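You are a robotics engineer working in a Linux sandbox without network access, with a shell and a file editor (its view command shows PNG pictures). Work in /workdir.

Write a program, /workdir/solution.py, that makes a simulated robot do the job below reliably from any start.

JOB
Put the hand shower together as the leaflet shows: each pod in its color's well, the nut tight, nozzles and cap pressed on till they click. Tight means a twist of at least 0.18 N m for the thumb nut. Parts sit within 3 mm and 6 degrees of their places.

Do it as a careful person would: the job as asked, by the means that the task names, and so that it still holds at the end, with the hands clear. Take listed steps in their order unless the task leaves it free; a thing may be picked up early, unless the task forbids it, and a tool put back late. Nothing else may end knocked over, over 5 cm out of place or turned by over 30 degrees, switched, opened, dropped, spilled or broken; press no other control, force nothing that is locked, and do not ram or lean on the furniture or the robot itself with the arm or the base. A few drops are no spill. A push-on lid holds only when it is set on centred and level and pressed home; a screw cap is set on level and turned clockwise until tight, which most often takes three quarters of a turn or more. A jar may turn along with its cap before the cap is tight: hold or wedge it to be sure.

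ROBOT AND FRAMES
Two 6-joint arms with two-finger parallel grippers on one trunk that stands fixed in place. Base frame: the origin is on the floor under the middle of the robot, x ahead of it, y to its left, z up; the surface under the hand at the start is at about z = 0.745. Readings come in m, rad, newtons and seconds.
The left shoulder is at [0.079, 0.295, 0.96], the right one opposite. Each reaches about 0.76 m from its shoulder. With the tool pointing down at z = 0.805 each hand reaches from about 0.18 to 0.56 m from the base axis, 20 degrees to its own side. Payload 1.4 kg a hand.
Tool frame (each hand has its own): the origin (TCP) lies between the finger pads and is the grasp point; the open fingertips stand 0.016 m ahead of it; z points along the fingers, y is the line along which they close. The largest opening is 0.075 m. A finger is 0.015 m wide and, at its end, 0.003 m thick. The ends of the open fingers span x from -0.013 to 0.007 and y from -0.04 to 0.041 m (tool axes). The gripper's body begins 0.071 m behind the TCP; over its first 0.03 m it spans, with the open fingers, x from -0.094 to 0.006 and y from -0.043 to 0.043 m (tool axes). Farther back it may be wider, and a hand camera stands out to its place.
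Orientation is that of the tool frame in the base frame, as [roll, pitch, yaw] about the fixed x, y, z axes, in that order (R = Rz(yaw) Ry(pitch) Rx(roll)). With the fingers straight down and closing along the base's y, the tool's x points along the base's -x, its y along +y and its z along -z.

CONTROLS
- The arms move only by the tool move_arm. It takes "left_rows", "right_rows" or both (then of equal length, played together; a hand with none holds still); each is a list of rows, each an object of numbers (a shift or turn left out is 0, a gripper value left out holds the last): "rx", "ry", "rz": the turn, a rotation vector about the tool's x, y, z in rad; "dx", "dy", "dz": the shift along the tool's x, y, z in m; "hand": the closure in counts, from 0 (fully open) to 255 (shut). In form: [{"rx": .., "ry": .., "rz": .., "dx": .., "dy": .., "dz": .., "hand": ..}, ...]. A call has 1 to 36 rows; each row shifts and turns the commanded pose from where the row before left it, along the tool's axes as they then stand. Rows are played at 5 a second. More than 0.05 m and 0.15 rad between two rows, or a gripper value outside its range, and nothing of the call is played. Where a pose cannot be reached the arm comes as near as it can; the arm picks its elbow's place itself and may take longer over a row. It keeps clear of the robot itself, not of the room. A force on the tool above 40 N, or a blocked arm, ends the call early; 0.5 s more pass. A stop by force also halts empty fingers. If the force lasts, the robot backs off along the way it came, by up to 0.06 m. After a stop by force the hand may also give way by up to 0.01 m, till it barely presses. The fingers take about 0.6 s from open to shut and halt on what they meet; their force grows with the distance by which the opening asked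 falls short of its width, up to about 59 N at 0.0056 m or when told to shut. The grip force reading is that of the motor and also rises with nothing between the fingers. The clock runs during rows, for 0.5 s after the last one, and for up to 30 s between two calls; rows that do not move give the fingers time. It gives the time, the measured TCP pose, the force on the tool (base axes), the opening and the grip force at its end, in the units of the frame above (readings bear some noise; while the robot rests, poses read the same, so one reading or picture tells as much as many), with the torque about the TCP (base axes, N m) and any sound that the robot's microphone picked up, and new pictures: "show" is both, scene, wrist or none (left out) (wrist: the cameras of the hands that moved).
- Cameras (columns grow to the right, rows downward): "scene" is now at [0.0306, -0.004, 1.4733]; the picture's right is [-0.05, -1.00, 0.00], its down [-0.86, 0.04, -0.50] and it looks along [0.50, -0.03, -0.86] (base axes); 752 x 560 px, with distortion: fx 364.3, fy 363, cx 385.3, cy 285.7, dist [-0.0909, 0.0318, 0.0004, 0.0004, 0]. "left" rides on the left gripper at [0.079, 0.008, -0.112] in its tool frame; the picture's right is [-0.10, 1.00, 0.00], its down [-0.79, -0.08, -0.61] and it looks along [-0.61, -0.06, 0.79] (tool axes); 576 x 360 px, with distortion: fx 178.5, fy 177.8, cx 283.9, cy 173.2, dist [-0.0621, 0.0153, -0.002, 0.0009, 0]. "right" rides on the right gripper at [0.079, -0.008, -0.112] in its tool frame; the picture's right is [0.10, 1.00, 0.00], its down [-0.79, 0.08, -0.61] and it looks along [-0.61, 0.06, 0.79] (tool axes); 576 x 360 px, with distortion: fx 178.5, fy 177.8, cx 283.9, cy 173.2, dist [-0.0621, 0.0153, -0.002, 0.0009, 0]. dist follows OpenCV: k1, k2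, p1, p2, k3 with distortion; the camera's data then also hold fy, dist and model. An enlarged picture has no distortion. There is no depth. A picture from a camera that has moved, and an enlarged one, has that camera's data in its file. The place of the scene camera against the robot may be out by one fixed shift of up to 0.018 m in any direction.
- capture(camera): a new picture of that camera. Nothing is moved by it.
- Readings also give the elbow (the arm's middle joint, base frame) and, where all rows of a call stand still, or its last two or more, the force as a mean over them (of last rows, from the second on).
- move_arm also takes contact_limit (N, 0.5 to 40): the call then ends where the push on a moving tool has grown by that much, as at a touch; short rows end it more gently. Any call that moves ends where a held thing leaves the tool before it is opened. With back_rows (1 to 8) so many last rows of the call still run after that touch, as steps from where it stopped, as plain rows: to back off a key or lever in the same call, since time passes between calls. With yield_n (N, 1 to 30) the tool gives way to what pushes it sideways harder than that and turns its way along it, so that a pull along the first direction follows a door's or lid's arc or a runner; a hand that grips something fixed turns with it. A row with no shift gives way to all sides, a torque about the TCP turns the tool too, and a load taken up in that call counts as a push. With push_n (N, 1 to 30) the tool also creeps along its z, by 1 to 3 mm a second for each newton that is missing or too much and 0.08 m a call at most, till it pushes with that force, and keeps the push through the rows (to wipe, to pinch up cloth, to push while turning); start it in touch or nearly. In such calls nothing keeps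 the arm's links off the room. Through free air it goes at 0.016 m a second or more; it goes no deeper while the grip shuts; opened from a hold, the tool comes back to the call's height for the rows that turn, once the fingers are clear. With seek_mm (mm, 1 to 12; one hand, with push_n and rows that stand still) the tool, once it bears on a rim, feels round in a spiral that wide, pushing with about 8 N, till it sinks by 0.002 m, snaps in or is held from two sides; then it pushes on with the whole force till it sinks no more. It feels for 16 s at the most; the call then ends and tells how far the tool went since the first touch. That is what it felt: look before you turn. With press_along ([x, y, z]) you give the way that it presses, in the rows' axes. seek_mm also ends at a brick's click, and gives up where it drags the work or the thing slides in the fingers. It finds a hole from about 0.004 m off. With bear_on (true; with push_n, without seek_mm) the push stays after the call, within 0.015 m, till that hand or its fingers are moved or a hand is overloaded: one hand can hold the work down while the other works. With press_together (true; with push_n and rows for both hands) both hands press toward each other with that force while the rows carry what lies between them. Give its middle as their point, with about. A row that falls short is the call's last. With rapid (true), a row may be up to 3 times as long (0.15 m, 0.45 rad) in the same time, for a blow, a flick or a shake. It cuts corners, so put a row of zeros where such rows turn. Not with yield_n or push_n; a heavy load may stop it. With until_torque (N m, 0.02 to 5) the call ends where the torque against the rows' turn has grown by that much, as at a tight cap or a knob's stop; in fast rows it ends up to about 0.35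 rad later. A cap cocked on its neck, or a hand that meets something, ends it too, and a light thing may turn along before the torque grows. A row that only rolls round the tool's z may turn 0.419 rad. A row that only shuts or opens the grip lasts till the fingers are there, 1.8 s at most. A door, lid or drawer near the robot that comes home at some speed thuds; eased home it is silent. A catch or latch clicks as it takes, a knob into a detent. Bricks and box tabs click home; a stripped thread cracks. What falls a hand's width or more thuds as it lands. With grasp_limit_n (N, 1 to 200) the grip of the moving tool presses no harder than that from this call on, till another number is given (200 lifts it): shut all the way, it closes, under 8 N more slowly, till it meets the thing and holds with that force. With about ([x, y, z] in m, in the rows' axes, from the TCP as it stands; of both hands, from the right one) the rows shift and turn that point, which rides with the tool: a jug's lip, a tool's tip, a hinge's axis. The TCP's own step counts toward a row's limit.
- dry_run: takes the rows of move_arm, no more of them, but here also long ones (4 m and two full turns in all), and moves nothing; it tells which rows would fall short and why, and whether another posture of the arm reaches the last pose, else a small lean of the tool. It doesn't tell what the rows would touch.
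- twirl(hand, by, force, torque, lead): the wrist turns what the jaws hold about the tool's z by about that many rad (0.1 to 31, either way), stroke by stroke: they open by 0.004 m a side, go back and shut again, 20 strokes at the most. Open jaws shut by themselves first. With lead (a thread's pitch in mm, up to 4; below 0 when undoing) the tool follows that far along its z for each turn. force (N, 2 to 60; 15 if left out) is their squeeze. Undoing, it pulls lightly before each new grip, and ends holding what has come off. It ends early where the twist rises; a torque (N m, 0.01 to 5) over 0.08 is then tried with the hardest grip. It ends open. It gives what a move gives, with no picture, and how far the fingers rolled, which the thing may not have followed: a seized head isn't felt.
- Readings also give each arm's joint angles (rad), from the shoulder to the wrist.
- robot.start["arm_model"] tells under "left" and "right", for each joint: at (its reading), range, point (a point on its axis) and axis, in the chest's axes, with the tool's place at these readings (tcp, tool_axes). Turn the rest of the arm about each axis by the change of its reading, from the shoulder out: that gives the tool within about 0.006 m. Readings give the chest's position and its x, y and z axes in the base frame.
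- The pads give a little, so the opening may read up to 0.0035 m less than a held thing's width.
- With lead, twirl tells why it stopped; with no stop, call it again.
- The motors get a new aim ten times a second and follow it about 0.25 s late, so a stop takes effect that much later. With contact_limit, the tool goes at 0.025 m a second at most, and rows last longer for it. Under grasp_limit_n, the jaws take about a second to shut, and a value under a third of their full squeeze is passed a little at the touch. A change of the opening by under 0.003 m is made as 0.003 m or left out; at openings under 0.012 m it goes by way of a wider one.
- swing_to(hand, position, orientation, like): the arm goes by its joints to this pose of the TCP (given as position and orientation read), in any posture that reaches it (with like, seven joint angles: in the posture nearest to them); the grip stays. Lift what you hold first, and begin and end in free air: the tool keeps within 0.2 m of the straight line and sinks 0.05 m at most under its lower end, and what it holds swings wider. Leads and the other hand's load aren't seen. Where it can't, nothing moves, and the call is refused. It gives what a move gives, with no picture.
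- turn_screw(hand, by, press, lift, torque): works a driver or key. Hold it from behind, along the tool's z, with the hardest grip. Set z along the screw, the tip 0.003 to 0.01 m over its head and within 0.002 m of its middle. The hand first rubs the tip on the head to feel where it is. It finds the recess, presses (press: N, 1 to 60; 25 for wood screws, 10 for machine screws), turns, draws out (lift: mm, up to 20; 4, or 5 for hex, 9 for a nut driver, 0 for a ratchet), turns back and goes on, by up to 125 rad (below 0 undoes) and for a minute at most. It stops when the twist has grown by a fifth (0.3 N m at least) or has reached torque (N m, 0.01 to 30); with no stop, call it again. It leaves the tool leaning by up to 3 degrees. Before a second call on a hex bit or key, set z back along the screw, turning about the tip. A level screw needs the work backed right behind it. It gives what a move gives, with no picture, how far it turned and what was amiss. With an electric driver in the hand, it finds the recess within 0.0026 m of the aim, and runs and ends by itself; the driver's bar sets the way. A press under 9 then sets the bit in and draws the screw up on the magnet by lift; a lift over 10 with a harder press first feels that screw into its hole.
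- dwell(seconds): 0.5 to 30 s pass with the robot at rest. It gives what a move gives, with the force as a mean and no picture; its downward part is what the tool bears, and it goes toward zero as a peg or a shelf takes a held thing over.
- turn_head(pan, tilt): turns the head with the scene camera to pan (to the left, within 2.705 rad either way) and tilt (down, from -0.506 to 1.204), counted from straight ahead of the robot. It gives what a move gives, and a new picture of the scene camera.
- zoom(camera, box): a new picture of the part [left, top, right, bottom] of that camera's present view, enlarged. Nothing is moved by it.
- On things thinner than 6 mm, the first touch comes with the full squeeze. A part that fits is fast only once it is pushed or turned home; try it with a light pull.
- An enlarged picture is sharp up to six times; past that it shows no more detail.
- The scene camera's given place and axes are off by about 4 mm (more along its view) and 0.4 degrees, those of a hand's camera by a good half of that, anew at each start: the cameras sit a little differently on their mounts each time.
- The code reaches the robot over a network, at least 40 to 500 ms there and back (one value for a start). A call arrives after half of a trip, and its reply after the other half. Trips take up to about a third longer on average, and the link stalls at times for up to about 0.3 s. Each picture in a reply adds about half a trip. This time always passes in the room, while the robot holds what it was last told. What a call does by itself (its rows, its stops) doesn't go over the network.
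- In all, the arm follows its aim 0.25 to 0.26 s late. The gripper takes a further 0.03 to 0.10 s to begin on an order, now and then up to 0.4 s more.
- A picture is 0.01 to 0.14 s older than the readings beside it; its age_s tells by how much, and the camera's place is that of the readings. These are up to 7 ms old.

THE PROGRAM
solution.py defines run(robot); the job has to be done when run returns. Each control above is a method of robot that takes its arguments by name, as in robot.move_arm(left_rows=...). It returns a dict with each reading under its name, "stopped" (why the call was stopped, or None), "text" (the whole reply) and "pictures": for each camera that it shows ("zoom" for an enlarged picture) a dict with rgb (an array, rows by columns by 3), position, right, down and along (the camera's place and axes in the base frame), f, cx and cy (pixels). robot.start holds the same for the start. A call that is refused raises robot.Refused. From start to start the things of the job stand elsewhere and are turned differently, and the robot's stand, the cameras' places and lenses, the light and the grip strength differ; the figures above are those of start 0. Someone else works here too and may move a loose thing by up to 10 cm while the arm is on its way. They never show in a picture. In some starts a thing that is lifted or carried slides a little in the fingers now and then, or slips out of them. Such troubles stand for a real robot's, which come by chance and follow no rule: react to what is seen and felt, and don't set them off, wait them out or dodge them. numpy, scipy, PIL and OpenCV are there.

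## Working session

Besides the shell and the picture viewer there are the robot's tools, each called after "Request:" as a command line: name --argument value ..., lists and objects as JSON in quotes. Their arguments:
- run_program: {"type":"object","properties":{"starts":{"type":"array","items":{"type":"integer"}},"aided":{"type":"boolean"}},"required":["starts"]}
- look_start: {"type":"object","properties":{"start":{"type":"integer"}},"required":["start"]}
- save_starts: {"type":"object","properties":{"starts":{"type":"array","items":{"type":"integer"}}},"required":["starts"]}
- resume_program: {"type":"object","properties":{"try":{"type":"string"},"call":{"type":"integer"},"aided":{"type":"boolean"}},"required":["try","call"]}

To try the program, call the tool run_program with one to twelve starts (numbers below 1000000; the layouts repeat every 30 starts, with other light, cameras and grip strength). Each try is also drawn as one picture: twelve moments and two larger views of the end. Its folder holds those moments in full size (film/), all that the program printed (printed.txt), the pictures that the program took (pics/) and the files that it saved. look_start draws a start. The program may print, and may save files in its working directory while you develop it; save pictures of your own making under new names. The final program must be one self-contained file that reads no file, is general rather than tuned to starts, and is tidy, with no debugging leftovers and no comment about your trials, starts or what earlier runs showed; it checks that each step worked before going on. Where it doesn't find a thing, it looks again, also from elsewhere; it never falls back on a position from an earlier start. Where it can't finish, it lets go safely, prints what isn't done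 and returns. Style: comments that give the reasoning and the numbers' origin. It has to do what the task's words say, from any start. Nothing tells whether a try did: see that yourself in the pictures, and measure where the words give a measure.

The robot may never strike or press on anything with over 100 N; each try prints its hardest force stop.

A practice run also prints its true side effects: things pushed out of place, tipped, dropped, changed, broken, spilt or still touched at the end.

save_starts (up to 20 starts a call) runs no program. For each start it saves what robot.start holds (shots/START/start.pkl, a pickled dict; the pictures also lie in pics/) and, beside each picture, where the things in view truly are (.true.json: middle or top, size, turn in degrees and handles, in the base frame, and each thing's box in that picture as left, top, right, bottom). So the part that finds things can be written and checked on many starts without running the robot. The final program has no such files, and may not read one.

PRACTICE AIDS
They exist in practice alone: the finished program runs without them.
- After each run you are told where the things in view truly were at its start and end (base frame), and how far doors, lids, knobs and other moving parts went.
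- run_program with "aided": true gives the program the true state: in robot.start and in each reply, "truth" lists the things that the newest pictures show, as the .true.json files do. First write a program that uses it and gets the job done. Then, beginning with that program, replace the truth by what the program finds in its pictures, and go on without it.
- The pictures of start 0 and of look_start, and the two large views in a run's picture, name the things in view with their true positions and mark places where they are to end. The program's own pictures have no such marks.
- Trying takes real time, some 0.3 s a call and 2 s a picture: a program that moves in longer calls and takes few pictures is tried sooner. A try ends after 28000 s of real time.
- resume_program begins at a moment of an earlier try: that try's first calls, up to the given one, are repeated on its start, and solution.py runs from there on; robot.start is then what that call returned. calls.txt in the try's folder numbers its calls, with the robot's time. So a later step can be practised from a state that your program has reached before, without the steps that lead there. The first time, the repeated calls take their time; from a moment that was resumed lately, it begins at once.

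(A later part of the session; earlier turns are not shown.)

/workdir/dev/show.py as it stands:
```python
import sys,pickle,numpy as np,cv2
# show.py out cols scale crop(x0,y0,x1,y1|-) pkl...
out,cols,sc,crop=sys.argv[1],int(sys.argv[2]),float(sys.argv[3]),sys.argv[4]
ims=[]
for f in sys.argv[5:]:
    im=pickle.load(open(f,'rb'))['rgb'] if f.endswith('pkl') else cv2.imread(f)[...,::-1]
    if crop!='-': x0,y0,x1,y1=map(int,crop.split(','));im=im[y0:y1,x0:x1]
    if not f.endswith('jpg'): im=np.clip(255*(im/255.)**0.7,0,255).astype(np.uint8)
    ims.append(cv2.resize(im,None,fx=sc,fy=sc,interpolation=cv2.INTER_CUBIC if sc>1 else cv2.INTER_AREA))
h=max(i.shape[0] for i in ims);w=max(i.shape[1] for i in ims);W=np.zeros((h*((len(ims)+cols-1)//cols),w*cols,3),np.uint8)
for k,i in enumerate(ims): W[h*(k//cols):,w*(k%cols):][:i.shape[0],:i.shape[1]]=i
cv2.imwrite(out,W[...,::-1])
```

View /workdir/v/a.png

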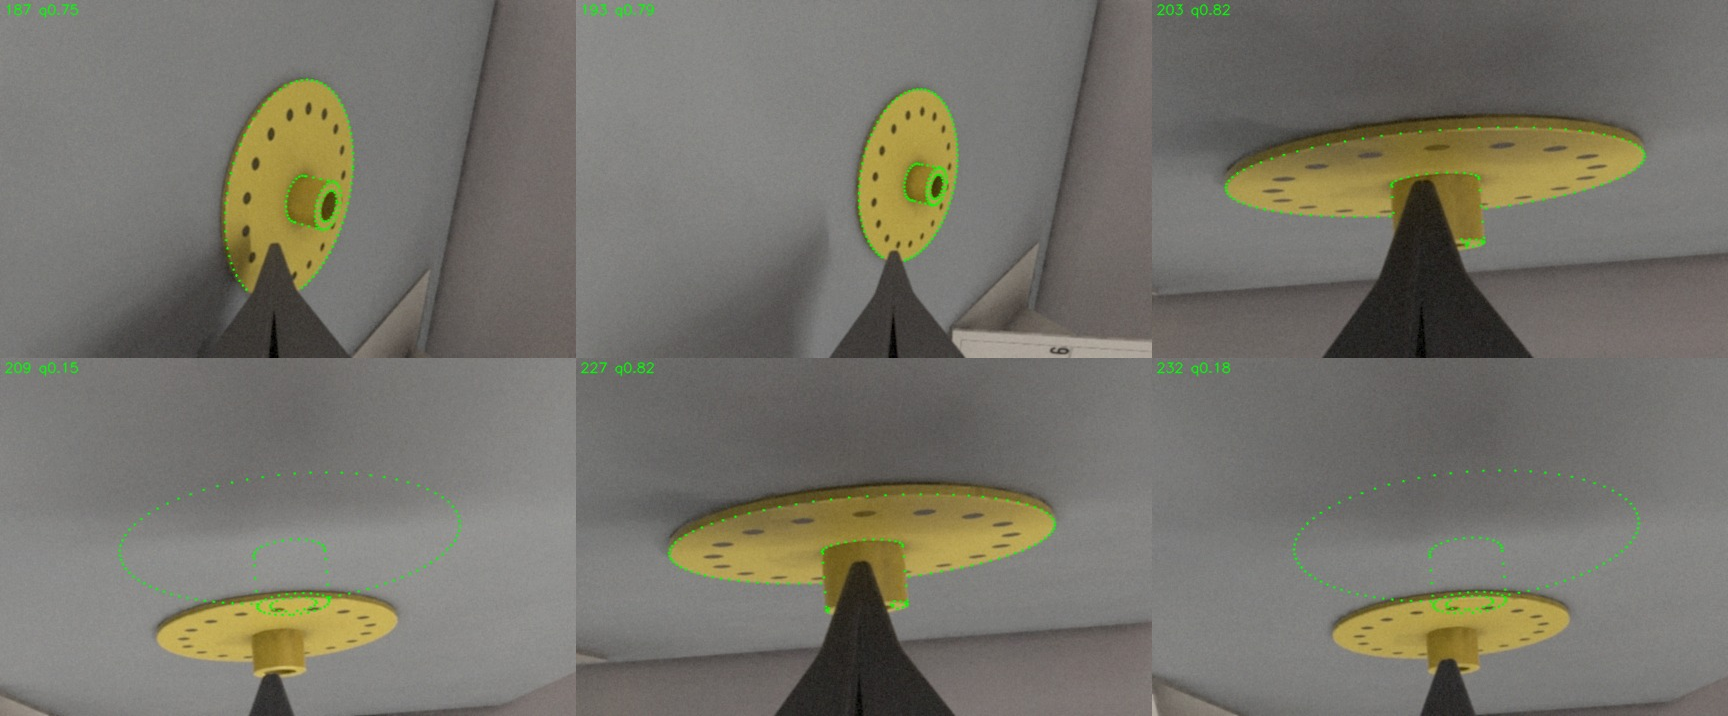

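```bash
cd /workdir && grep -n "PRINT\|TEXT\|STOPPED\|HEARD" runs/032_start15[569]/log.txt runs/032_start157/log.txt runs/032_start16[13]/log.txt | cut -c1-330; echo; sed -n 1,60p runs/032_start155/log.txt | cut -c1-250
```

```text
runs/032_start155/log.txt:21: 22    45  PRINT Trouble: the nozzle is not where it was.
runs/032_start155/log.txt:38: 37    77  PRINT Trouble: the nozzle is not where it was.
runs/032_start155/log.txt:55: 52   106  PRINT Trouble: the nozzle is not where it was.
runs/032_start155/log.txt:96: 93   190  PRINT Trouble: the body is not where it was.
runs/032_start155/log.txt:109:108   218  PRINT Trouble: the body is not where it was.
runs/032_start155/log.txt:398:313   580  PRINT Trouble: the face plate is not where it was.
runs/032_start155/log.txt:579:489   998     TEXT move_arm ['heard: snap'] []
runs/032_start155/log.txt:620:517  1053     TEXT move_arm ['heard: snap'] []
runs/032_start155/log.txt:655:543  1103     TEXT move_arm ['heard: snap'] []
runs/032_start155/log.txt:693:568  1163     TEXT move_arm ['heard: snap'] []
runs/032_start155/log.txt:729:592  1209     TEXT move_arm ['heard: snap'] []
runs/032_start155/log.txt:735:597  1222  PRINT The hand shower is assembled.
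runs/032_start156/log.txt:45: 49   100  PRINT Trouble: the body has shifted in the fingers.
runs/032_start156/log.txt:194:150   324  PRINT Trouble: the white pod does not go home.
runs/032_start156/log.txt:639:501  1126  PRINT Seen: the nozzle lies 61 degrees from upright.
runs/032_start156/log.txt:719:566  1274     TEXT move_arm ['heard: snap'] []
runs/032_start156/log.txt:749:587  1313     TEXT move_arm ['heard: snap'] []
runs/032_start156/log.txt:810:636  1411     TEXT move_arm ['heard: snap'] []
runs/032_start156/log.txt:844:659  1460     TEXT move_arm ['heard: snap'] []
runs/032_start156/log.txt:879:684  1509     TEXT move_arm ['heard: snap'] []
runs/032_start156/log.txt:885:689  1522  PRINT The hand shower is assembled.
runs/032_start159/log.txt:138:106   190  PRINT Trouble: the orange pod has shifted in the fingers.
runs/032_start159/log.txt:265:204   389      TEXT move_arm ["right hand out of reach, approached as far as the arm can: row 4 (row 4: the arm would meet the robot's body; short by 0.007 m and 0.017 rad)"] []
runs/032_start159/log.txt:270:205   390  PRINT Trouble: the right arm fell short.
runs/032_start159/log.txt:510:424   890     TEXT move_arm ['heard: snap'] []
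runs/032_start159/log.txt:561:458   958     TEXT move_arm ['heard: snap'] []
runs/032_start159/log.txt:611:491  1025     TEXT move_arm ['heard: snap'] []
runs/032_start159/log.txt:665:530  1108     TEXT move_arm ['heard: snap'] []
runs/032_start159/log.txt:737:581  1206     TEXT move_arm ['heard: snap'] []
runs/032_start159/log.txt:743:586  1219  PRINT The hand shower is assembled.
runs/032_start157/log.txt:11: 15    28  PRINT Trouble: the body is not where it was.
runs/032_start157/log.txt:97: 95   194  PRINT Trouble: the white pod has shifted in the fingers.
runs/032_start157/log.txt:532:444   996     TEXT move_arm ['heard: snap'] []
runs/032_start157/log.txt:569:472  1064     TEXT move_arm ['heard: snap'] []
runs/032_start157/log.txt:628:517  1155     TEXT move_arm ['heard: snap'] []
runs/032_start157/log.txt:648:528  1184  PRINT Trouble: the nozzle is not where it was.
runs/032_start157/log.txt:705:578  1292     TEXT move_arm ['heard: snap'] []
runs/032_start157/log.txt:737:600  1341     TEXT move_arm ['heard: snap'] []
runs/032_start157/log.txt:743:605  1355  PRINT The hand shower is assembled.
runs/032_start161/log.txt:400:309   594  PRINT Trouble: the thumb nut is not where it was.
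runs/032_start161/log.txt:537:454   982     TEXT move_arm ['heard: snap'] []
runs/032_start161/log.txt:575:479  1032     TEXT move_arm ['heard: snap'] []
runs/032_start161/log.txt:605:500  1077     TEXT move_arm ['heard: snap'] []
runs/032_start161/log.txt:681:563  1213     TEXT move_arm ['heard: snap'] []
runs/032_start161/log.txt:724:590  1271     TEXT move_arm ['heard: snap'] []
runs/032_start161/log.txt:730:595  1285  PRINT The hand shower is assembled.
runs/032_start163/log.txt:103: 85   140  PRINT Trouble: the left arm cannot reach that far.
runs/032_start163/log.txt:532:431   841     TEXT move_arm ['heard: snap'] []
runs/032_start163/log.txt:611:486   953     TEXT move_arm ['heard: snap'] []
runs/032_start163/log.txt:682:546  1069     TEXT move_arm ['heard: snap'] []
runs/032_start163/log.txt:752:598  1182     TEXT move_arm ['heard: snap'] []
runs/032_start163/log.txt:807:633  1252     TEXT move_arm ['heard: snap'] []
runs/032_start163/log.txt:813:638  1263  PRINT The hand shower is assembled.

  0     0  survey
  9    10   find  14 spreader plate@[388.2 276.3] rotor@[579.9 269.8] spacer ring@[281.8 126.6] face plate@[ 550.5 -449.5] body@[484.2  21.8] orange pod@[276.1 382.7] black pod@[ 266.1 -123.5] nozzle@[322.0 -45.2] thumb nut@[ 383.7 -220.4] nozzle@[44
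  9    10  CHECKPOINT survey 
  9    10  place_body
  9    10   approach left body@[484.2  21.8] [481.0  22.3  45.2]
 11    25    travel left to [463.4  25.2 107.2] tcp[462.4  26.5 108.6] F[-1.8  1.6 -0.8] Mz 0.01 w 75.0
 13    26    calibrate q0.60 [-0.0  0.1  0.6 -2.2 -0.6  1.2]
 15    28    measure body q0.53 dx [  2.0   5.7  -1.1 -13.4 -38.1   0.8   0.9  -0.9  -1.9] at [486.2  27.5] 259.4 err [-13.4 -38.1   0.8   0.9  -0.9  -1.9]
 15    28   ferry nozzle@[322.0 -45.2] (left,right) ([[ 0.4 -0.1  0.1  0.1  0.8]
 [ 0.4 -0.1 )
 15    28    take right nozzle@[322.0 -45.2] (0.816,0,1)
 15    28     approach right nozzle@[322.0 -45.2] [322.7 -44.5  24.5]
 18    43      travel right to [322.7 -44.5  57.5] tcp[322.1 -42.4  58.0] F[0.1 0.6 0.2] Mz -0.04 w 75.0
 20    44      calibrate q0.65 [-0.2  2.1 -2.2  0.3 -1.3 -1.4]
 22    45      recognise False 0 -0
 22    45      measure nozzle q0.20 dx [ 2.4 -0.2 -0.0 -6.4  0.5 -6.5  0.9  2.6  0.0] at [322.0 -45.2] -0.0 err [-13.4 -38.1   0.0   0.0   0.0   0.0]
 22    45     !! approach Trouble('the nozzle is not where it was')
 22    45    !! take Trouble('the nozzle is not where it was')
 22    45   !! ferry Trouble('the nozzle is not where it was')
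 22    45  !! place_body Trouble('the nozzle is not where it was')
 22    45  PRINT Trouble: the nozzle is not where it was.
 22    45  withdraw
 25    54   move to [322.1 -41.9 120.8] tcp[322.5 -42.7 121.4] F[ 0.0 -0.8 -0.2] Mz 0.03 w 45.0
 25    54  survey
 33    61   find  14 spreader plate@[388.2 276.3] rotor@[579.9 269.8] spacer ring@[281.9 126.6] face plate@[ 550.5 -449.5] body@[508.3  74.2] orange pod@[276.1 382.7] black pod@[ 266.1 -123.5] nozzle@[441.8 149.6] thumb nut@[ 383.7 -220.4] nozzle@[ 2
 33    61  place_body
 33    61   ferry nozzle@[322.2 -45.2] (left,right) ([[ 0.4 -0.0  0.1  0.1  0.8]
 [ 0.4 -0.0 )
 33    61    take left nozzle@[322.2 -45.2] (-0.8391,0,1)
 33    61     approach left nozzle@[322.2 -45.2] [322.8 -46.0  24.5]
 35    76      travel left to [322.8 -46.0  57.5] tcp[322.0 -48.1  57.2] F[0.2 0.5 0.2] Mz 0.01 w 22.0
 37    77      recognise False 0 -0
 37    77      measure nozzle q0.12 dx [ 6.1  2.0  0.0 -5.7 -1.9 -0.1  0.0 -0.0 -0.0] at [322.2 -45.2] -0.0 err [-13.4 -38.1   0.8   0.9  -0.9  -1.9]
 37    77     !! approach Trouble('the nozzle is not where it was')
 37    77    !! take Trouble('the nozzle is not where it was')
 37    77   !! ferry Trouble('the nozzle is not where it was')
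 37    77  !! place_body Trouble('the nozzle is not where it was')
 37    77  PRINT Trouble: the nozzle is not where it was.
 37    77  withdraw
 40    84   move to [322.7 -47.1 120.7] tcp[323.5 -47.0 121.5] F[-1.0  1.4  0.1] Mz 0.01 w 45.0
 40    84  survey
 48    92   find  14 spreader plate@[388.2 276.3] rotor@[579.9 269.9] spacer ring@[281.9 126.6] face plate@[ 550.4 -449.5] body@[508.2  74.2] orange pod@[276.1 382.7] black pod@[ 266.1 -123.5] nozzle@[441.8 149.5] thumb nut@[ 383.7 -220.4] nozzle@[ 2
 48    92  place_body
 48    92   ferry nozzle@[322.2 -45.2] (left,right) ([[ 0.4 -0.1  0.1  0.1  0.8]
 [ 0.4 -0.1 )
 48    92    take left nozzle@[322.2 -45.2] (-1.363,0,1)
 48    92     approach left nozzle@[322.2 -45.2] [322.4 -46.2  24.5]
 50   106      travel left to [322.4 -46.2  57.5] tcp[321.8 -47.7  58.1] F[-0.3 -0.3 -0.2] Mz 0.02 w 45.0
 52   106      recognise False 0 -0
 52   106      measure nozzle q0.17 dx [  6.5  -1.5  -0.0 -13.0   4.2  -1.5   0.3  -0.2  -0.9] at [322.2 -45.2] -0.0 err [-13.4 -38.1   0.8   0.9  -0.9  -1.9]
 52   106     !! approach Trouble('the nozzle is not where it was')
 52   106    !! take Trouble('the nozzle is not where it was')
 52   106   !! ferry Trouble('the nozzle is not where it was')
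 52   106  !! place_body Trouble('the nozzle is not where it was')
 52   106  PRINT Trouble: the nozzle is not where it was.
 52   106  withdraw
 55   115   move to [321.8 -48.0 120.8] tcp[322.6 -47.7 121.6] F[ 1.0 -0.8 -0.4] Mz 0.04 w 45.0
 55   115  survey
 63   122   find  14 spreader plate@[388.2 276.3] rotor@[579.9 269.9] spacer ring@[281.8 126.6] face plate@[ 550.4 -449.5] body@[508.3  74.2] orange pod@[276.1 382.7] black pod@[ 266.2 -123.5] thumb nut@[ 383.7 -220.4] nozzle@[441.8 149.6] nozzle@[32
 63   122  place_body
```

```bash
cd /workdir && sed -n 28,47p runs/032_start156/log.txt | cut -c1-220; echo ...; sed -n 125,196p runs/032_start156/log.txt | cut -c1-220
```

```text
 33    68     move to [ 439.5 -110.7   20.4] tcp[ 438.5 -110.6   22.1] foot[ 438.8 -110.0   -3.3] lean 0.2 F[-1.0  0.6  3.3] Mz -0.02 w 19.6
 36    72     move to [ 438.1 -109.3   56.6] tcp[ 438.8 -109.3   56.8] F[ 0.6  0.4 -0.6] Mz 0.00 w 28.6
 37    72     recognise False 0 -75
 37    72     measure nozzle q0.83 dx [-0.8  0.1  0.0  0.4 -0.1  0.7  0.1  0.3  0.0] at [ 438.1 -109.8] -74.8 err [ 7.1 -0.4 -2.4  2.0 -2.3 -0.0]
 37    72   take left body@[532.2  12.3] (-1.571,0.4189,1)
 37    72    approach left body@[532.2  12.3] [528.5  16.3  44.6]
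 40    86     travel left to [510.1  36.9 106.6] tcp[510.0  35.7 109.5] F[ 3.0 -1.8  1.6] Mz 0.02 w 22.3
 42    87     measure body q0.56 dx [-0.1  0.1  0.0  0.1 -0.1 -0.3 -0.0  0.0 -0.0] at [532.0  12.4] 42.0 err [ 1.6  1.1 -2.6 -0.9  0.4  0.2]
 43    92    move to [528.4  16.4  44.6] tcp[529.8  14.8  49.3] F[-1.6  1.4 -0.2] Mz -0.01 w 22.3
 44    92    measure body q0.54 dx [-0.2 -0.2  0.0  0.5  0.5 -0.6  0.0  0.0 -0.0] at [531.8  12.2] 42.0 err [ 2.1  1.5 -3.1 -0.9  0.4  0.1]
 45    95    move to [527.3  17.3  41.4] tcp[528.2  16.5  45.3] F[-0.8  0.1  0.8] Mz -0.05 w 22.3
 46    95    measure body q0.56 dx [ 0.2  0.1 -0.1 -0.1 -0.1 -0.0  0.0 -0.0  0.0] at [532.0  12.3] 41.9 err [ 1.9  1.5 -3.2 -0.9  0.4  0.2]
 47    98    shut tcp[527.8  16.2  45.2] F[-1.1  0.7  0.3] Mz -0.01 w 10.4
 48   100    move to [527.8  16.2  90.2] tcp[515.9  23.9  71.6] foot[517.3  21.1  26.1] lean 3.5 F[-1.2  0.2 -4.3] Mz -0.06 w 9.3
 49   100    feel q0.14 dx [ 3.9  0.7  6.4 -0.3 -5.3  3.2] grip [13.5 -0.0 43.6]
 49   100   !! take Trouble('the body has shifted in the fingers')
 49   100  !! place_body Trouble('the body has shifted in the fingers')
 49   100  PRINT Trouble: the body has shifted in the fingers.
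 49   100  withdraw
 50   107   move to [516.4  23.8 154.7] tcp[507.6  27.4 139.8] foot[506.7  25.7  94.2] lean 6.7 F[-1.8  2.3 -5.2] Mz 0.01 w 7.8
...
114   242    dip 0.0132 [-0.1  0.3 27.8] tcp[396.3 -12.5  38.8] foot[396.2 -11.9  11.0] lean 1.3 F[-1.9  2.0  3.5] Mz 0.02 w 26.6
115   242     feel q0.54 dx [ 0.1  0.0 -0.3  0.0 -0.0 -0.0] grip [ 0.1  0.4 27.5]
115   242     measure body q0.48 dx [-0.1  0.1  0.1  0.0 -0.0  1.1 -0.1  0.0 -0.0] at [370.0 -19.9] 47.2 err [ 1.5  3.0 -3.7 -1.0  0.1  0.1]
115   242    gauge [1.4 0.3] h 12.5 tcp[395.5 -12.6  40.0] foot[395.4 -12.0  12.5] lean 1.2 F[-1.9  2.0  3.5] Mz 0.02 w 26.6
116   249    stir [1.4 0.3] [ 0.1  0.4 27.5] 0.008 0 tcp[396.4 -12.5  39.8] foot[396.3 -11.9  12.3] lean 1.2 F[-3.6  3.5  3.3] Mz 0.00 w 26.6
117   249     feel q0.56 dx [ 0.0  0.0  0.1  0.0  0.0 -0.0] grip [ 0.1  0.4 27.6]
117   249     measure body q0.46 dx [ 0.0  0.0 -0.1 -0.0  0.0 -0.1 -0.0  0.0  0.0] at [370.0 -19.9] 47.1 err [ 1.5  3.0 -3.8 -1.0  0.1  0.1]
117   249    gauge [1.3 0.4] h 12.3 tcp[395.6 -12.7  39.9] foot[395.5 -12.1  12.3] lean 1.2 F[-3.6  3.5  3.3] Mz 0.00 w 26.6
118   252    press 3 tcp[396.3 -12.7  39.7] foot[396.2 -12.1  12.1] lean 1.3 F[ 1.8 -0.5  5.4] Mz 0.01 w 26.6
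119   257    stir [1.3 0.4] [ 0.1  0.4 27.6] 0.012 0 tcp[396.3 -12.8  39.8] foot[396.3 -12.1  12.2] lean 1.4 F[1.5 0.0 4.7] Mz -0.03 w 26.6
120   257     feel q0.54 dx [-0.0  0.0 -0.1  0.0  0.1 -0.0] grip [ 0.1  0.4 27.5]
120   257     measure body q0.45 dx [ 0.0  0.2  0.1 -0.0 -0.0 -0.2  0.0 -0.0 -0.0] at [370.0 -19.7] 47.2 err [ 1.5  2.9 -3.9 -1.0  0.1  0.1]
120   257    gauge [1.4 0.6] h 12.3 tcp[395.5 -12.7  39.9] foot[395.4 -12.1  12.3] lean 1.3 F[1.5 0.0 4.7] Mz -0.03 w 26.6
121   260    press 5 tcp[396.1 -12.8  39.1] foot[396.0 -12.1  11.6] lean 1.3 F[ 2.4 -1.3  8.3] Mz -0.01 w 26.6
122   265    stir [1.4 0.6] [ 0.1  0.4 27.5] 0.016 0 tcp[395.8 -12.6  38.9] foot[395.9 -11.6  11.4] lean 2.0 F[-2.6  2.0  7.4] Mz 0.01 w 26.6
123   265     feel q0.55 dx [ 0.0 -0.0 -0.0  0.0  0.0  0.0] grip [ 0.1  0.3 27.5]
123   265     measure body q0.47 dx [ 0.2  0.4  0.2 -0.0 -0.1  0.5 -0.0 -0.1 -0.0] at [370.3 -19.3] 47.4 err [ 1.5  2.8 -3.4 -1.0  0.0  0.1]
123   265    gauge [1.4 0.9] h 12.3 tcp[395.5 -12.7  39.9] foot[395.6 -11.8  12.3] lean 1.8 F[-2.6  2.0  7.4] Mz 0.01 w 26.6
124   268   move to [395.5 -12.7  52.0] tcp[391.8  -9.1  46.1] foot[391.6  -8.0  18.6] lean 2.2 F[ 1.0 -0.9 -0.9] Mz 0.02 w 26.6
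125   268   measure body q0.40 dx [ 0.6 -0.6  3.9  0.0 -0.1 -1.6  0.3  0.1 -0.4] at [370.8 -19.9] 51.3 err [ 1.5  2.7 -5.0 -0.7  0.1 -0.2]
125   268   slides_home left white pod
126   271    move to [399.1 -11.4  46.0] tcp[397.3 -10.8  43.7] foot[397.2 -10.6  16.2] lean 0.3 F[ 0.9 -0.3 -0.1] Mz -0.02 w 26.6
127   271     feel q0.51 dx [-0.1 -0.0  0.3  0.0  0.1  0.0] grip [ 0.0  0.3 27.8]
127   271     measure body q0.43 dx [-0.1 -0.2 -4.1  0.0  0.2  0.3 -0.1  0.0  0.3] at [370.7 -20.1] 47.2 err [ 1.5  2.9 -4.6 -0.8  0.1  0.1]
127   271    gauge [ 0.8 -1.1] h 16.5 tcp[396.7 -10.8  44.3] foot[396.7 -10.7  16.5] lean 0.1 F[ 0.9 -0.3 -0.1] Mz -0.02 w 26.6
128   276    inch [ 2.2 -2.2] tcp[396.7 -11.4  42.4] foot[396.9 -11.3  14.6] lean 0.3 F[ 2.3 -1.3  0.0] Mz -0.02 w 26.6
129   276     feel q0.50 dx [-0.0 -0.0 -0.1  0.0 -0.0  0.0] grip [ 0.0  0.3 27.7]
129   276     measure body q0.44 dx [-0.4 -0.5 -0.2  0.1  0.2  0.0 -0.0  0.0  0.0] at [370.4 -20.5] 47.0 err [ 1.6  3.1 -4.6 -0.8  0.1  0.1]
129   276    gauge [ 0.5 -1.0] h 14.8 tcp[396.4 -11.4  42.5] foot[396.7 -11.4  14.8] lean 0.2 F[ 2.3 -1.3  0.0] Mz -0.02 w 26.6
130   280    inch [ 2.2 -2.7] tcp[398.5 -13.0  41.9] foot[399.0 -13.1  14.2] lean 0.8 F[ 1.6 -1.3 -1.5] Mz -0.02 w 26.6
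131   280     feel q0.53 dx [-0.0 -0.1  0.1  0.0 -0.0  0.0] grip [-0.0  0.2 27.8]
131   280     measure body q0.45 dx [-0.2 -0.2  0.1  0.1  0.1 -0.1  0.0  0.0 -0.0] at [370.2 -20.7] 47.1 err [ 1.7  3.1 -4.7 -0.8  0.1  0.1]
131   280    gauge [-1.8  1.0] h 14.3 tcp[398.2 -13.3  42.1] foot[398.8 -13.5  14.3] lean 0.9 F[ 1.6 -1.3 -1.5] Mz -0.02 w 26.6
132   284    inch [-0.8 -0.4] tcp[397.1 -12.6  39.9] foot[397.5 -12.7  12.1] lean 0.7 F[ 1.3 -1.0 -0.8] Mz 0.00 w 26.6
133   284     feel q0.54 dx [ 0.0  0.1 -0.0  0.0  0.0 -0.0] grip [ 0.0  0.3 27.7]
133   284     measure body q0.44 dx [-0.0  0.1  0.0 -0.0 -0.0  0.1  0.0  0.0 -0.0] at [370.2 -20.6] 47.1 err [ 1.7  3.1 -4.6 -0.8  0.2  0.1]
133   284    gauge [-0.2  0.2] h 12.4 tcp[396.7 -12.5  40.1] foot[397.1 -12.6  12.4] lean 0.7 F[ 1.3 -1.0 -0.8] Mz 0.00 w 26.6
134   287    move to [400.2 -14.6  47.8] tcp[397.6 -15.0  48.5] foot[397.7 -14.9  20.7] lean 0.2 F[-2.0  2.3 -0.3] Mz -0.02 w 26.6
135   287     feel q0.53 dx [-0.0 -0.0  0.0  0.0  0.0 -0.0] grip [ 0.0  0.3 27.8]
135   287     measure body q0.44 dx [ 0.0  0.5 -0.2 -0.0 -0.2  0.0 -0.1 -0.0  0.0] at [370.2 -20.1] 46.9 err [ 1.7  2.9 -4.6 -0.9  0.1  0.1]
135   287    gauge [-0.7  3.2] h 21.3 tcp[397.4 -15.3  49.0] foot[397.6 -15.2  21.3] lean 0.3 F[-2.0  2.3 -0.3] Mz -0.02 w 26.6
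136   292    inch [2.6 0.0] tcp[396.4 -12.5  44.4] foot[396.6 -12.1  16.6] lean 0.8 F[-1.0  1.9 -1.1] Mz -0.03 w 26.6
137   292     feel q0.55 dx [-0.1 -0.0  0.1  0.0  0.0 -0.0] grip [-0.0  0.3 27.8]
137   292     measure body q0.43 dx [-0.0 -0.2 -0.1  0.0  0.1 -0.5  0.1  0.0  0.0] at [370.1 -20.3] 46.8 err [ 1.7  3.0 -5.0 -0.9  0.2  0.1]
137   292    gauge [ 0.9 -0.1] h 16.3 tcp[395.8 -12.5  44.2] foot[396.1 -12.1  16.3] lean 0.7 F[-1.0  1.9 -1.1] Mz -0.03 w 26.6
138   296    inch [ 3.0 -2.2] tcp[398.3 -13.9  42.6] foot[398.9 -13.6  14.8] lean 1.0 F[ 1.1  0.3 -0.7] Mz -0.02 w 26.6
139   296     feel q0.54 dx [ 0.0 -0.0  0.0  0.0 -0.0  0.0] grip [-0.0  0.3 27.9]
139   296     measure body q0.45 dx [-0.4  0.1  0.3  0.1 -0.0  0.2 -0.0  0.0 -0.0] at [369.7 -20.2] 47.1 err [ 1.8  2.9 -4.8 -0.9  0.2  0.1]
139   296    gauge [-1.8  1.5] h 15.2 tcp[397.7 -13.8  43.0] foot[398.3 -13.5  15.2] lean 1.1 F[ 1.1  0.3 -0.7] Mz -0.02 w 26.6
140   299    dip 0.008687 [-0.0  0.3 27.9] tcp[396.6 -12.7  39.1] foot[397.0 -12.2  11.2] lean 0.9 F[0.0 1.1 4.0] Mz -0.04 w 26.6
141   299     feel q0.51 dx [ 0.0  0.0  0.0  0.0  0.0 -0.0] grip [ 0.0  0.3 27.9]
141   299     measure body q0.44 dx [ 0.0 -0.4 -0.3 -0.0  0.1  0.7 -0.0  0.0  0.0] at [369.8 -20.6] 46.9 err [ 1.8  3.0 -4.1 -0.9  0.2  0.1]
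141   299    gauge [0.2 0.1] h 12.1 tcp[396.0 -12.9  40.0] foot[396.4 -12.5  12.1] lean 0.8 F[0.0 1.1 4.0] Mz -0.04 w 26.6
142   306    stir [0.2 0.1] [ 0.0  0.3 27.9] 0.008 0 tcp[395.5 -13.6  39.6] foot[395.6 -13.3  11.7] lean 0.4 F[-3.5  2.9  2.7] Mz -0.01 w 26.6
143   306     feel q0.59 dx [ 0.1 -0.0 -0.4  0.0 -0.1 -0.0] grip [ 0.1  0.3 27.5]
143   306     measure body q0.47 dx [ 0.3  0.7  0.3 -0.1 -0.2 -0.1 -0.1 -0.1 -0.0] at [370.1 -19.9] 47.2 err [ 1.7  2.9 -4.1 -1.0  0.1  0.1]
143   306    gauge [1.9 2.1] h 12.3 tcp[394.9 -13.9  39.8] foot[394.9 -13.7  12.3] lean 0.3 F[-3.5  2.9  2.7] Mz -0.01 w 26.6
144   308    press 3 tcp[395.5 -13.8  39.5] foot[395.6 -13.6  12.0] lean 0.4 F[ 2.4 -1.5  5.8] Mz 0.02 w 26.6
145   314    stir [1.9 2.1] [ 0.1  0.3 27.5] 0.012 0 tcp[395.6 -13.5  39.5] foot[395.9 -13.2  12.0] lean 0.8 F[ 0.8 -0.7  5.0] Mz -0.04 w 26.6
146   314     feel q0.62 dx [ 0.0  0.0  0.0  0.0  0.1 -0.0] grip [ 0.2  0.3 27.6]
146   314     measure body q0.46 dx [ 0.3  0.2 -0.1 -0.1 -0.0  0.4 -0.0 -0.0  0.0] at [370.4 -19.7] 47.1 err [ 1.7  2.8 -3.7 -1.0  0.1  0.1]
146   314    gauge [1.9 2.1] h 12.3 tcp[395.0 -13.8  39.8] foot[395.2 -13.5  12.3] lean 0.6 F[ 0.8 -0.7  5.0] Mz -0.04 w 26.6
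147   316    press 5 tcp[395.2 -13.7  39.6] foot[395.4 -13.5  12.0] lean 0.6 F[ 3.5 -2.1  9.6] Mz 0.01 w 26.6
148   322    stir [1.9 2.1] [ 0.2  0.3 27.6] 0.016 0 tcp[396.4 -12.4  39.6] foot[396.8 -11.9  12.0] lean 1.4 F[-0.5  0.2  6.0] Mz -0.06 w 26.6
149   322     feel q0.59 dx [ 0.0  0.0 -0.1  0.0  0.1 -0.0] grip [ 0.2  0.3 27.5]
149   322     measure body q0.45 dx [ 0.9  1.3  0.2 -0.2 -0.3  0.1 -0.0 -0.1 -0.0] at [371.3 -18.4] 47.4 err [ 1.5  2.6 -3.6 -1.0 -0.0  0.1]
149   322    gauge [1.9 2.1] h 12.4 tcp[395.7 -12.6  39.9] foot[396.2 -12.2  12.4] lean 1.2 F[-0.5  0.2  6.0] Mz -0.06 w 26.6
150   324   move to [395.7 -12.6  52.0] tcp[392.7 -11.5  52.3] foot[393.0 -11.0  24.8] lean 1.2 F[ 0.3 -0.3 -0.4] Mz 0.01 w 26.6
150   324  !! assemble Trouble('the white pod does not go home')
150   324  PRINT Trouble: the white pod does not go home.
150   324  withdraw
151   327   move to [392.7 -11.5 132.8] tcp[391.1 -10.1 133.9] foot[391.5  -9.7 106.4] lean 1.2 F[-2.1  0.9 -1.4] Mz -0.03 w 26.6
```

```bash
cd /workdir && sed -n 612,700p runs/032_start156/log.txt | cut -c1-220
```

```text
481  1053     roll -31 twist 0.03 h 66.0 turned 5.63 tcp[375.3 -16.0  85.3] F[2.7 2.2 6.7] Mz 0.08 w 26.1
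482  1055     roll -56 twist 0.06 h 65.9 turned 5.70 tcp[375.7 -16.0  85.7] F[4.1 2.1 6.5] Mz 0.11 w 26.1
483  1058     roll -81 twist 0.00 h 65.9 turned 5.77 tcp[376.4 -16.5  86.2] F[2.5 2.8 6.6] Mz 0.05 w 26.1
484  1060     roll -105 twist 0.03 h 65.8 turned 5.83 tcp[376.0 -16.0  86.4] F[3.1 3.4 6.2] Mz 0.08 w 26.1
488  1070   measure body q0.66 dx [-0.8  0.1  0.2  0.1 -0.0 -0.1  0.0 -0.0 -0.0] at [372.9 -19.1] 317.3 err [ 7.3  1.0 -3.7  1.7 -2.4  1.7]
488  1070   inspect thumb nut q0.51 [-0.0  0.1  0.1  0.0] model h 65.8
489  1073   shut tcp[373.5 -16.9  83.4] F[ 0.8  0.5 -0.1] Mz 0.00 w 26.3
490  1076     roll 80 twist 0.02 h 65.8 turned 5.90 tcp[372.6 -17.6  80.7] F[-2.4 -2.1  6.9] Mz 0.07 w 26.3
491  1078     roll 55 twist 0.04 h 65.7 turned 5.97 tcp[372.4 -17.1  80.3] F[-3.0 -3.2  7.5] Mz 0.09 w 26.3
492  1080     roll 30 twist 0.21 h 65.7 turned 6.04 tcp[372.4 -16.6  80.6] F[-2.5 -1.8  7.5] Mz 0.26 w 26.3
493  1082     roll 24 twist 0.24 h 65.7 turned 6.06 tcp[372.7 -16.7  80.5] F[-2.3 -3.0  8.1] Mz 0.29 w 26.3
494  1083     roll 18 twist 0.33 h 65.7 turned 6.07 tcp[372.4 -16.3  80.2] F[-2.2 -1.9  9.3] Mz 0.38 w 26.3
497  1087   move to [372.1 -16.0 107.1] tcp[373.2 -16.7 106.1] F[-0.4 -0.9 -0.5] Mz -0.03 w 44.3
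498  1087   measure body q0.61 dx [-0.4  0.7 -0.3  0.4 -0.7  0.1 -0.0  0.2  0.0] at [372.5 -18.4] 316.9 err [ 7.6  0.4 -3.6  1.7 -2.2  1.7]
498  1087   inspect thumb nut q0.55 [-0.1 -0.1  0.6 -0.0] model h 65.7
498  1087  CHECKPOINT tighten thumb nut
498  1087  assemble
498  1087   ferry nozzle@[ 430.6 -111.2]/61 (right)
498  1087    drag nozzle@[ 430.6 -111.2]/61
498  1087     approach right nozzle@[ 430.6 -111.2]/61 [ 439.5 -113.9   31.1]
499  1125      travel right to [ 439.5 -113.9   64.1] tcp[ 436.2 -112.0   58.8] F[ 1.0  0.4 -0.8] Mz -0.02 w 44.3
501  1126      recognise True 61 60
501  1126      measure nozzle q0.53 dx [ 7.6  1.1 -4.0 -3.4 -0.5  0.1  0.3 -0.1  0.1] at [ 438.3 -110.0] 56.0 err [ 4.2 -0.1 -3.5  1.9 -2.3  1.8]
501  1126     !! approach Tipped('the nozzle lies 61 degrees from upright')
501  1126    !! drag Tipped('the nozzle lies 61 degrees from upright')
501  1126   !! ferry Tipped('the nozzle lies 61 degrees from upright')
501  1126  !! assemble Tipped('the nozzle lies 61 degrees from upright')
501  1126  PRINT Seen: the nozzle lies 61 degrees from upright.
501  1126  assemble
501  1126   ferry nozzle@[ 438.3 -110.0]/61 (right)
501  1126    take right nozzle@[ 438.3 -110.0]/61 (0,0.5585,1)
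501  1126     approach right nozzle@[ 438.3 -110.0]/61 [ 435.8 -113.7   21.0]
502  1141      travel right to [ 424.3 -130.8   54.0] tcp[ 417.9 -132.8   45.1] F[-0.2  0.8 -0.8] Mz 0.02 w 36.3
504  1142      recognise False 61 56
504  1142      measure nozzle q0.45 dx [-3.1  0.2 -0.1  4.3 -0.2  4.5  0.3 -0.1 -0.3] at [ 435.2 -109.9] 56.0 err [ 8.5 -0.3  1.0  2.2 -2.5  1.5]
505  1154     move to [ 432.7 -113.6   21.0] tcp[ 429.9 -113.8   17.0] F[-0.5 -0.7 -1.3] Mz 0.00 w 36.3
506  1154     measure nozzle q0.45 dx [-0.3  0.6  0.5  0.7 -1.4 -0.3  0.1  0.0 -0.1] at [ 434.9 -109.3] 56.5 err [ 9.2 -1.7  0.7  2.3 -2.4  1.4]
507  1158     inch [2.8 4.0] tcp[ 432.0 -112.7   17.9] F[-1.1  0.0  0.5] Mz -0.03 w 36.3
508  1161     move to [ 434.2 -112.8   23.7] tcp[ 432.3 -112.5   18.7] F[-0.8  0.0 -0.4] Mz 0.02 w 36.3
509  1161     measure nozzle q0.43 dx [ 0.1  0.4 -0.1 -0.1 -0.3 -0.1  0.0 -0.0 -0.0] at [ 434.9 -108.9] 56.4 err [ 9.1 -2.0  0.6  2.3 -2.4  1.4]
510  1164     inch [1.3 1.4] tcp[ 432.2 -112.8   18.4] F[-0.8 -0.3  0.8] Mz -0.02 w 36.3
511  1167     move to [ 434.3 -112.7   24.6] tcp[ 431.7 -113.6   22.6] F[-1.3 -0.6  0.3] Mz 0.01 w 36.3
512  1167     measure nozzle q0.45 dx [ 0.0 -0.4 -0.1  0.0  0.2  0.1 -0.0  0.0  0.0] at [ 434.9 -109.3] 56.4 err [ 9.1 -1.8  0.7  2.3 -2.4  1.4]
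513  1170     move to [ 434.6 -112.8   24.2] tcp[ 433.2 -114.3   20.8] F[-0.9  0.1 -0.2] Mz 0.00 w 36.3
514  1170     measure nozzle q0.45 dx [-0.1 -0.0 -0.0  0.0  0.0  0.0  0.0 -0.0 -0.0] at [ 434.8 -109.3] 56.3 err [ 9.2 -1.8  0.7  2.3 -2.4  1.4]
515  1174     inch [-0.1  1.8] tcp[ 431.8 -113.4   20.6] F[ 0.2 -0.2 -0.4] Mz 0.00 w 36.3
516  1175     shut tcp[ 432.1 -113.4   20.7] F[ 0.3  0.2 -0.1] Mz -0.02 w 19.8
517  1178     move to [ 432.1 -113.4   65.7] tcp[ 432.5 -113.3   65.2] foot[ 430.0 -116.8   51.4] lean 60.8 F[ 1.1  0.0 -0.9] Mz 0.02 w 19.8
518  1178     feel q0.59 dx [-1.7  0.2  1.4  0.0  0.2  0.3] grip [ 9.3  0.3 10.8]
518  1178    put right T[ 410.0 -155.0]/61
519  1184     travel right to [ 404.8 -150.1   70.9] tcp[ 402.5 -149.1   66.8] foot[ 400.9 -147.4   52.8] lean 61.6 F[ 0.2  0.3 -1.2] Mz -0.01 w 19.8
520  1184     feel q0.48 dx [ 0.2 -0.1 -0.5 -0.0 -0.2 -0.2] grip [ 9.6  0.2 10.3]
521  1186     move to [ 405.2 -150.4   28.7] tcp[ 403.0 -150.0   25.5] foot[ 401.1 -148.0   11.7] lean 61.3 F[ 0.1 -0.1  1.5] Mz 0.04 w 19.8
522  1188     move to [ 405.2 -150.4   15.7] tcp[ 405.2 -149.7   23.5] foot[ 403.3 -147.7    9.7] lean 61.1 F[-2.3  0.4 10.1] Mz -0.04 w 19.8
525  1192     move to [ 405.5 -148.4   57.9] tcp[ 407.7 -147.3   59.3] F[0.3 0.2 0.4] Mz -0.01 w 28.8
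526  1192     recognise False 61 -44
526  1192     measure nozzle q0.51 dx [-0.1  0.8  0.9 -0.1 -1.2 -0.7  1.1  2.2  0.1] at [ 409.9 -153.4] -43.1 err [ 9.1 -3.0  0.0  3.4 -0.2  1.5]
526  1192    take right nozzle@[ 409.9 -153.4]/61 (0,-0.6458,1)
526  1192     approach right nozzle@[ 409.9 -153.4]/61 [ 414.9 -158.0   19.4]
527  1205      travel right to [ 433.1 -175.0   52.4] tcp[ 430.4 -175.2   47.2] F[-2.6 -1.5 -0.9] Mz 0.00 w 28.8
529  1206      recognise False 61 -43
529  1206      measure nozzle q0.74 dx [ 0.4 -3.9 -0.8 -0.5  6.2 -7.8  0.3  0.5 -0.5] at [ 410.4 -157.2] -43.9 err [ 8.6  3.2 -7.8  3.6  0.3  1.0]
530  1210     move to [ 415.3 -162.0   19.4] tcp[ 412.7 -162.6   15.1] F[-0.1  0.2 -0.6] Mz 0.01 w 35.7
531  1210     measure nozzle q0.71 dx [ 0.3 -0.1 -0.0 -0.7  0.2  0.5 -0.1  0.0  0.0] at [ 410.7 -157.3] -44.0 err [ 7.8  3.4 -7.3  3.6  0.3  1.0]
532  1213     move to [ 417.3 -161.6   22.3] tcp[ 417.0 -162.5   19.9] F[-0.3  0.1  0.0] Mz 0.01 w 35.7
533  1213     measure nozzle q0.71 dx [-0.2  0.5  0.1  0.2 -0.3  0.1  0.0 -0.0  0.0] at [ 410.4 -156.8] -43.8 err [ 8.0  3.1 -7.1  3.6  0.3  1.0]
534  1216     move to [ 416.5 -161.0   22.0] tcp[ 415.9 -160.6   20.3] F[-0.5  0.2 -0.2] Mz 0.01 w 35.7
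535  1216     measure nozzle q0.70 dx [-0.1  0.1 -0.0  0.1 -0.0 -0.0  0.0  0.0  0.0] at [ 410.3 -156.7] -43.8 err [ 8.1  3.0 -7.1  3.6  0.3  1.0]
536  1217     shut tcp[ 415.7 -160.7   20.7] F[-0.1 -0.1 -0.1] Mz 0.04 w 19.7
537  1220     move to [ 415.7 -160.7   65.7] tcp[ 414.0 -160.9   61.1] foot[ 402.3 -150.0   47.5] lean 61.4 F[ 3.1 -0.4 -0.7] Mz 0.01 w 19.7
538  1220     feel q0.62 dx [ 0.0  0.4  2.4 -0.0  0.2  0.1] grip [ 4.4  0.4 23.0]
538  1220    put right T[ 410.0 -155.0]/0
539  1225     travel right to [ 405.5 -157.8   72.8] tcp[ 406.5 -156.9   73.3] foot[ 411.0 -153.9   50.5] lean 0.2 F[ 0.2  0.1 -0.5] Mz -0.01 w 19.7
540  1225     feel q0.60 dx [-0.3  0.2  0.4  0.0 -0.3 -0.1] grip [ 4.0  0.6 23.5]
541  1228     move to [ 405.2 -158.2   31.1] tcp[ 403.0 -158.8   27.1] foot[ 407.5 -155.6    3.9] lean 0.8 F[0.3 0.3 0.9] Mz 0.05 w 19.7
542  1229     move to [ 405.2 -158.2   18.1] tcp[ 405.0 -157.6   15.2] foot[ 409.6 -154.4   -7.9] lean 0.4 F[-0.3 -0.3  1.3] Mz 0.00 w 19.7
545  1234     move to [ 405.2 -157.0   48.4] tcp[ 407.2 -156.6   48.3] F[-0.4 -0.4  0.5] Mz -0.02 w 28.7
546  1234     recognise False 0 30
546  1234     measure nozzle q0.78 dx [-0.6 -0.3 -0.0  1.5  0.8  6.7 -1.4 -2.1  0.1] at [ 409.1 -154.7] 30.1 err [ 9.6  3.9 -0.5  2.2 -1.8  1.1]
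546  1234   take right nozzle@[ 409.1 -154.7] (-0.1304,0,1)
546  1234    approach right nozzle@[ 409.1 -154.7] [ 410.0 -154.3   24.5]
547  1239     travel right to [ 410.0 -154.3   57.5] tcp[ 407.4 -153.2   56.0] F[ 0.3 -0.1  0.5] Mz 0.03 w 28.7
549  1240     recognise False 0 30
549  1240     measure nozzle q0.84 dx [ 0.2 -1.4 -0.0 -0.3  1.9 -1.4 -0.0 -0.0 -0.1] at [ 409.3 -156.1] 30.1 err [ 9.3  5.8 -1.9  2.1 -1.8  1.1]
550  1243    move to [ 410.2 -155.7   24.5] tcp[ 409.5 -154.2   22.9] F[-0.4 -1.2 -0.1] Mz 0.01 w 35.7
551  1243    measure nozzle q0.76 dx [ 0.1 -0.2  0.0 -0.3  0.4  0.1 -0.2 -0.0 -0.0] at [ 409.4 -156.3] 30.1 err [ 8.9  6.2 -1.8  2.0 -1.8  1.1]
552  1247    inch [ 1.3 -1.5] tcp[ 409.9 -154.6   22.8] F[-0.6 -0.4 -0.6] Mz 0.03 w 35.7
553  1248    shut tcp[ 410.8 -154.3   22.9] F[-0.2 -0.1  0.1] Mz -0.03 w 19.7
554  1250    move to [ 410.8 -154.3   67.9] tcp[ 412.1 -153.4   67.6] foot[ 410.3 -154.3   44.7] lean 0.2 F[-1.5 -1.2  1.0] Mz 0.00 w 19.7
```

```bash
cd /workdir && grep -n "find \|measure body" runs/032_start156/log.txt | cut -c1-170 | awk 'NR<14 || NR%12==0'; ls runs/032_start156/fit/view*; ./py dev/show.py v/a.png 2 0.7 250,200,1150,750 runs/032_start156/fit/view*.jpg
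```

```text
2:  9     9   find  14 spreader plate@[706.0 383.9] spacer ring@[597.3 172.9] rotor@[426.5 413.0] face plate@[ 630.8 -374.1] body@[532.4  12.5] black pod@[469.9 135.9] or
8: 15    29    measure body q0.56 dx [-0.2 -0.2  0.0  1.5  1.1 -2.3 -0.9  0.4  0.2] at [532.2  12.3] 42.0 err [ 1.5  1.1 -2.3 -0.9  0.4  0.2]
35: 42    87     measure body q0.56 dx [-0.1  0.1  0.0  0.1 -0.1 -0.3 -0.0  0.0 -0.0] at [532.0  12.4] 42.0 err [ 1.6  1.1 -2.6 -0.9  0.4  0.2]
37: 44    92    measure body q0.54 dx [-0.2 -0.2  0.0  0.5  0.5 -0.6  0.0  0.0 -0.0] at [531.8  12.2] 42.0 err [ 2.1  1.5 -3.1 -0.9  0.4  0.1]
39: 46    95    measure body q0.56 dx [ 0.2  0.1 -0.1 -0.1 -0.1 -0.0  0.0 -0.0  0.0] at [532.0  12.3] 41.9 err [ 1.9  1.5 -3.2 -0.9  0.4  0.2]
54: 58   122    measure body q0.36 dx [ 0.5 -0.9  0.3 -0.8  1.7  0.5 -0.0  0.2 -0.1] at [525.3  16.4] 42.4 err [ 1.2  3.2 -2.7 -0.9  0.6  0.1]
56: 66   131   find  14 spreader plate@[706.0 383.9] spacer ring@[597.3 172.9] rotor@[426.5 413.0] face plate@[ 630.8 -374.1] body@[526.3  14.3] black pod@[469.9 135.9] o
61: 70   148     measure body q0.57 dx [-0.8  1.1 -0.1  0.7 -0.7 -0.5 -0.0 -0.2 -0.1] at [525.5  15.4] 72.0 err [ 1.9  2.6 -3.1 -0.9  0.4 -0.0]
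63: 72   152    measure body q0.57 dx [ 0.2  0.3  0.2 -0.4 -0.5 -0.5  0.1 -0.1 -0.0] at [525.7  15.7] 72.1 err [ 1.5  2.0 -3.6 -0.9  0.3 -0.1]
74: 84   180    measure body q0.35 dx [ 1.0  0.3  3.6 -1.0  0.4  0.0 -0.0  0.4 -0.9] at [370.3 -18.4] 51.6 err [ 0.5  2.5 -3.6 -0.9  0.8 -0.9]
90: 95   198   measure body q0.38 dx [-0.1 -1.1 -4.4  0.0  1.1 -2.7  0.3 -0.1  1.0] at [370.2 -19.5] 47.2 err [ 0.8  3.0 -4.0 -0.8  0.2  0.1]
94: 97   203     measure body q0.46 dx [-0.2 -0.1 -0.3  1.1  0.4 -0.6 -0.1 -0.0  0.0] at [370.0 -19.5] 46.9 err [ 1.9  3.4 -4.6 -1.0  0.1  0.1]
98: 99   207     measure body q0.46 dx [ 0.0 -0.0 -0.1 -0.0  0.0  0.7 -0.0  0.0  0.0] at [370.0 -19.6] 46.8 err [ 1.8  3.4 -3.9 -1.0  0.2  0.1]
144:125   268   measure body q0.40 dx [ 0.6 -0.6  3.9  0.0 -0.1 -1.6  0.3  0.1 -0.4] at [370.8 -19.9] 51.3 err [ 1.5  2.7 -5.0 -0.7  0.1 -0.2]
207:167   346   find  14 spreader plate@[706.0 383.9] spacer ring@[597.3 172.9] rotor@[426.5 413.0] face plate@[ 630.8 -374.2] body@[373.0 -20.9] black pod@[469.9 135.9] 
281:215   445     measure body q0.69 dx [-0.6  0.1 -0.1  0.2 -0.0  0.5 -0.1 -0.0  0.0] at [371.0 -22.3] 317.5 err [ 2.2  1.0 -3.4 -1.1  0.4  0.5]
352:262   533     measure body q0.65 dx [-0.0 -0.1  0.4  0.1  0.4 -0.6  0.1 -0.0 -0.1] at [371.5 -20.5] 317.4 err [ 2.0  0.8 -3.9 -0.8  0.4  0.5]
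431:317   642     measure body q0.51 dx [ 0.2 -0.2  0.0 -0.1  0.1 -0.1 -0.0  0.0  0.0] at [373.7 -17.1] 318.0 err [ 0.3  3.1 -5.2 -1.8  1.4  0.7]
532:395   788   measure body q0.60 dx [-0.2  0.3  0.2  0.4 -0.6 -1.4  0.3 -0.0 -0.0] at [371.5 -16.9] 317.6 err [ 7.1  0.6 -4.1  2.2 -1.9  1.7]
589:451   950   measure body q0.67 dx [ 0.1  0.6 -0.0 -0.0 -0.1 -0.0  0.0 -0.0  0.0] at [373.2 -19.1] 317.3 err [ 7.2  1.0 -3.6  1.7 -2.4  1.7]
738:581  1299   measure body q0.61 dx [-0.6 -2.4 -0.2  0.1  0.5 -2.3  0.1 -0.2  0.1] at [373.5 -16.7] 316.7 err [ 8.7  2.1 -4.4  1.8 -2.3  1.4]
847:663  1464   measure body q0.54 dx [ 0.8 -0.3  0.1 -0.1  0.0 -1.2  0.2  0.2  0.0] at [374.1 -13.6] 316.5 err [ 7.1  1.8 -4.7  1.7 -2.0  0.9]
runs/032_start156/fit/view009.jpg
runs/032_start156/fit/view066.jpg
runs/032_start156/fit/view167.jpg
```

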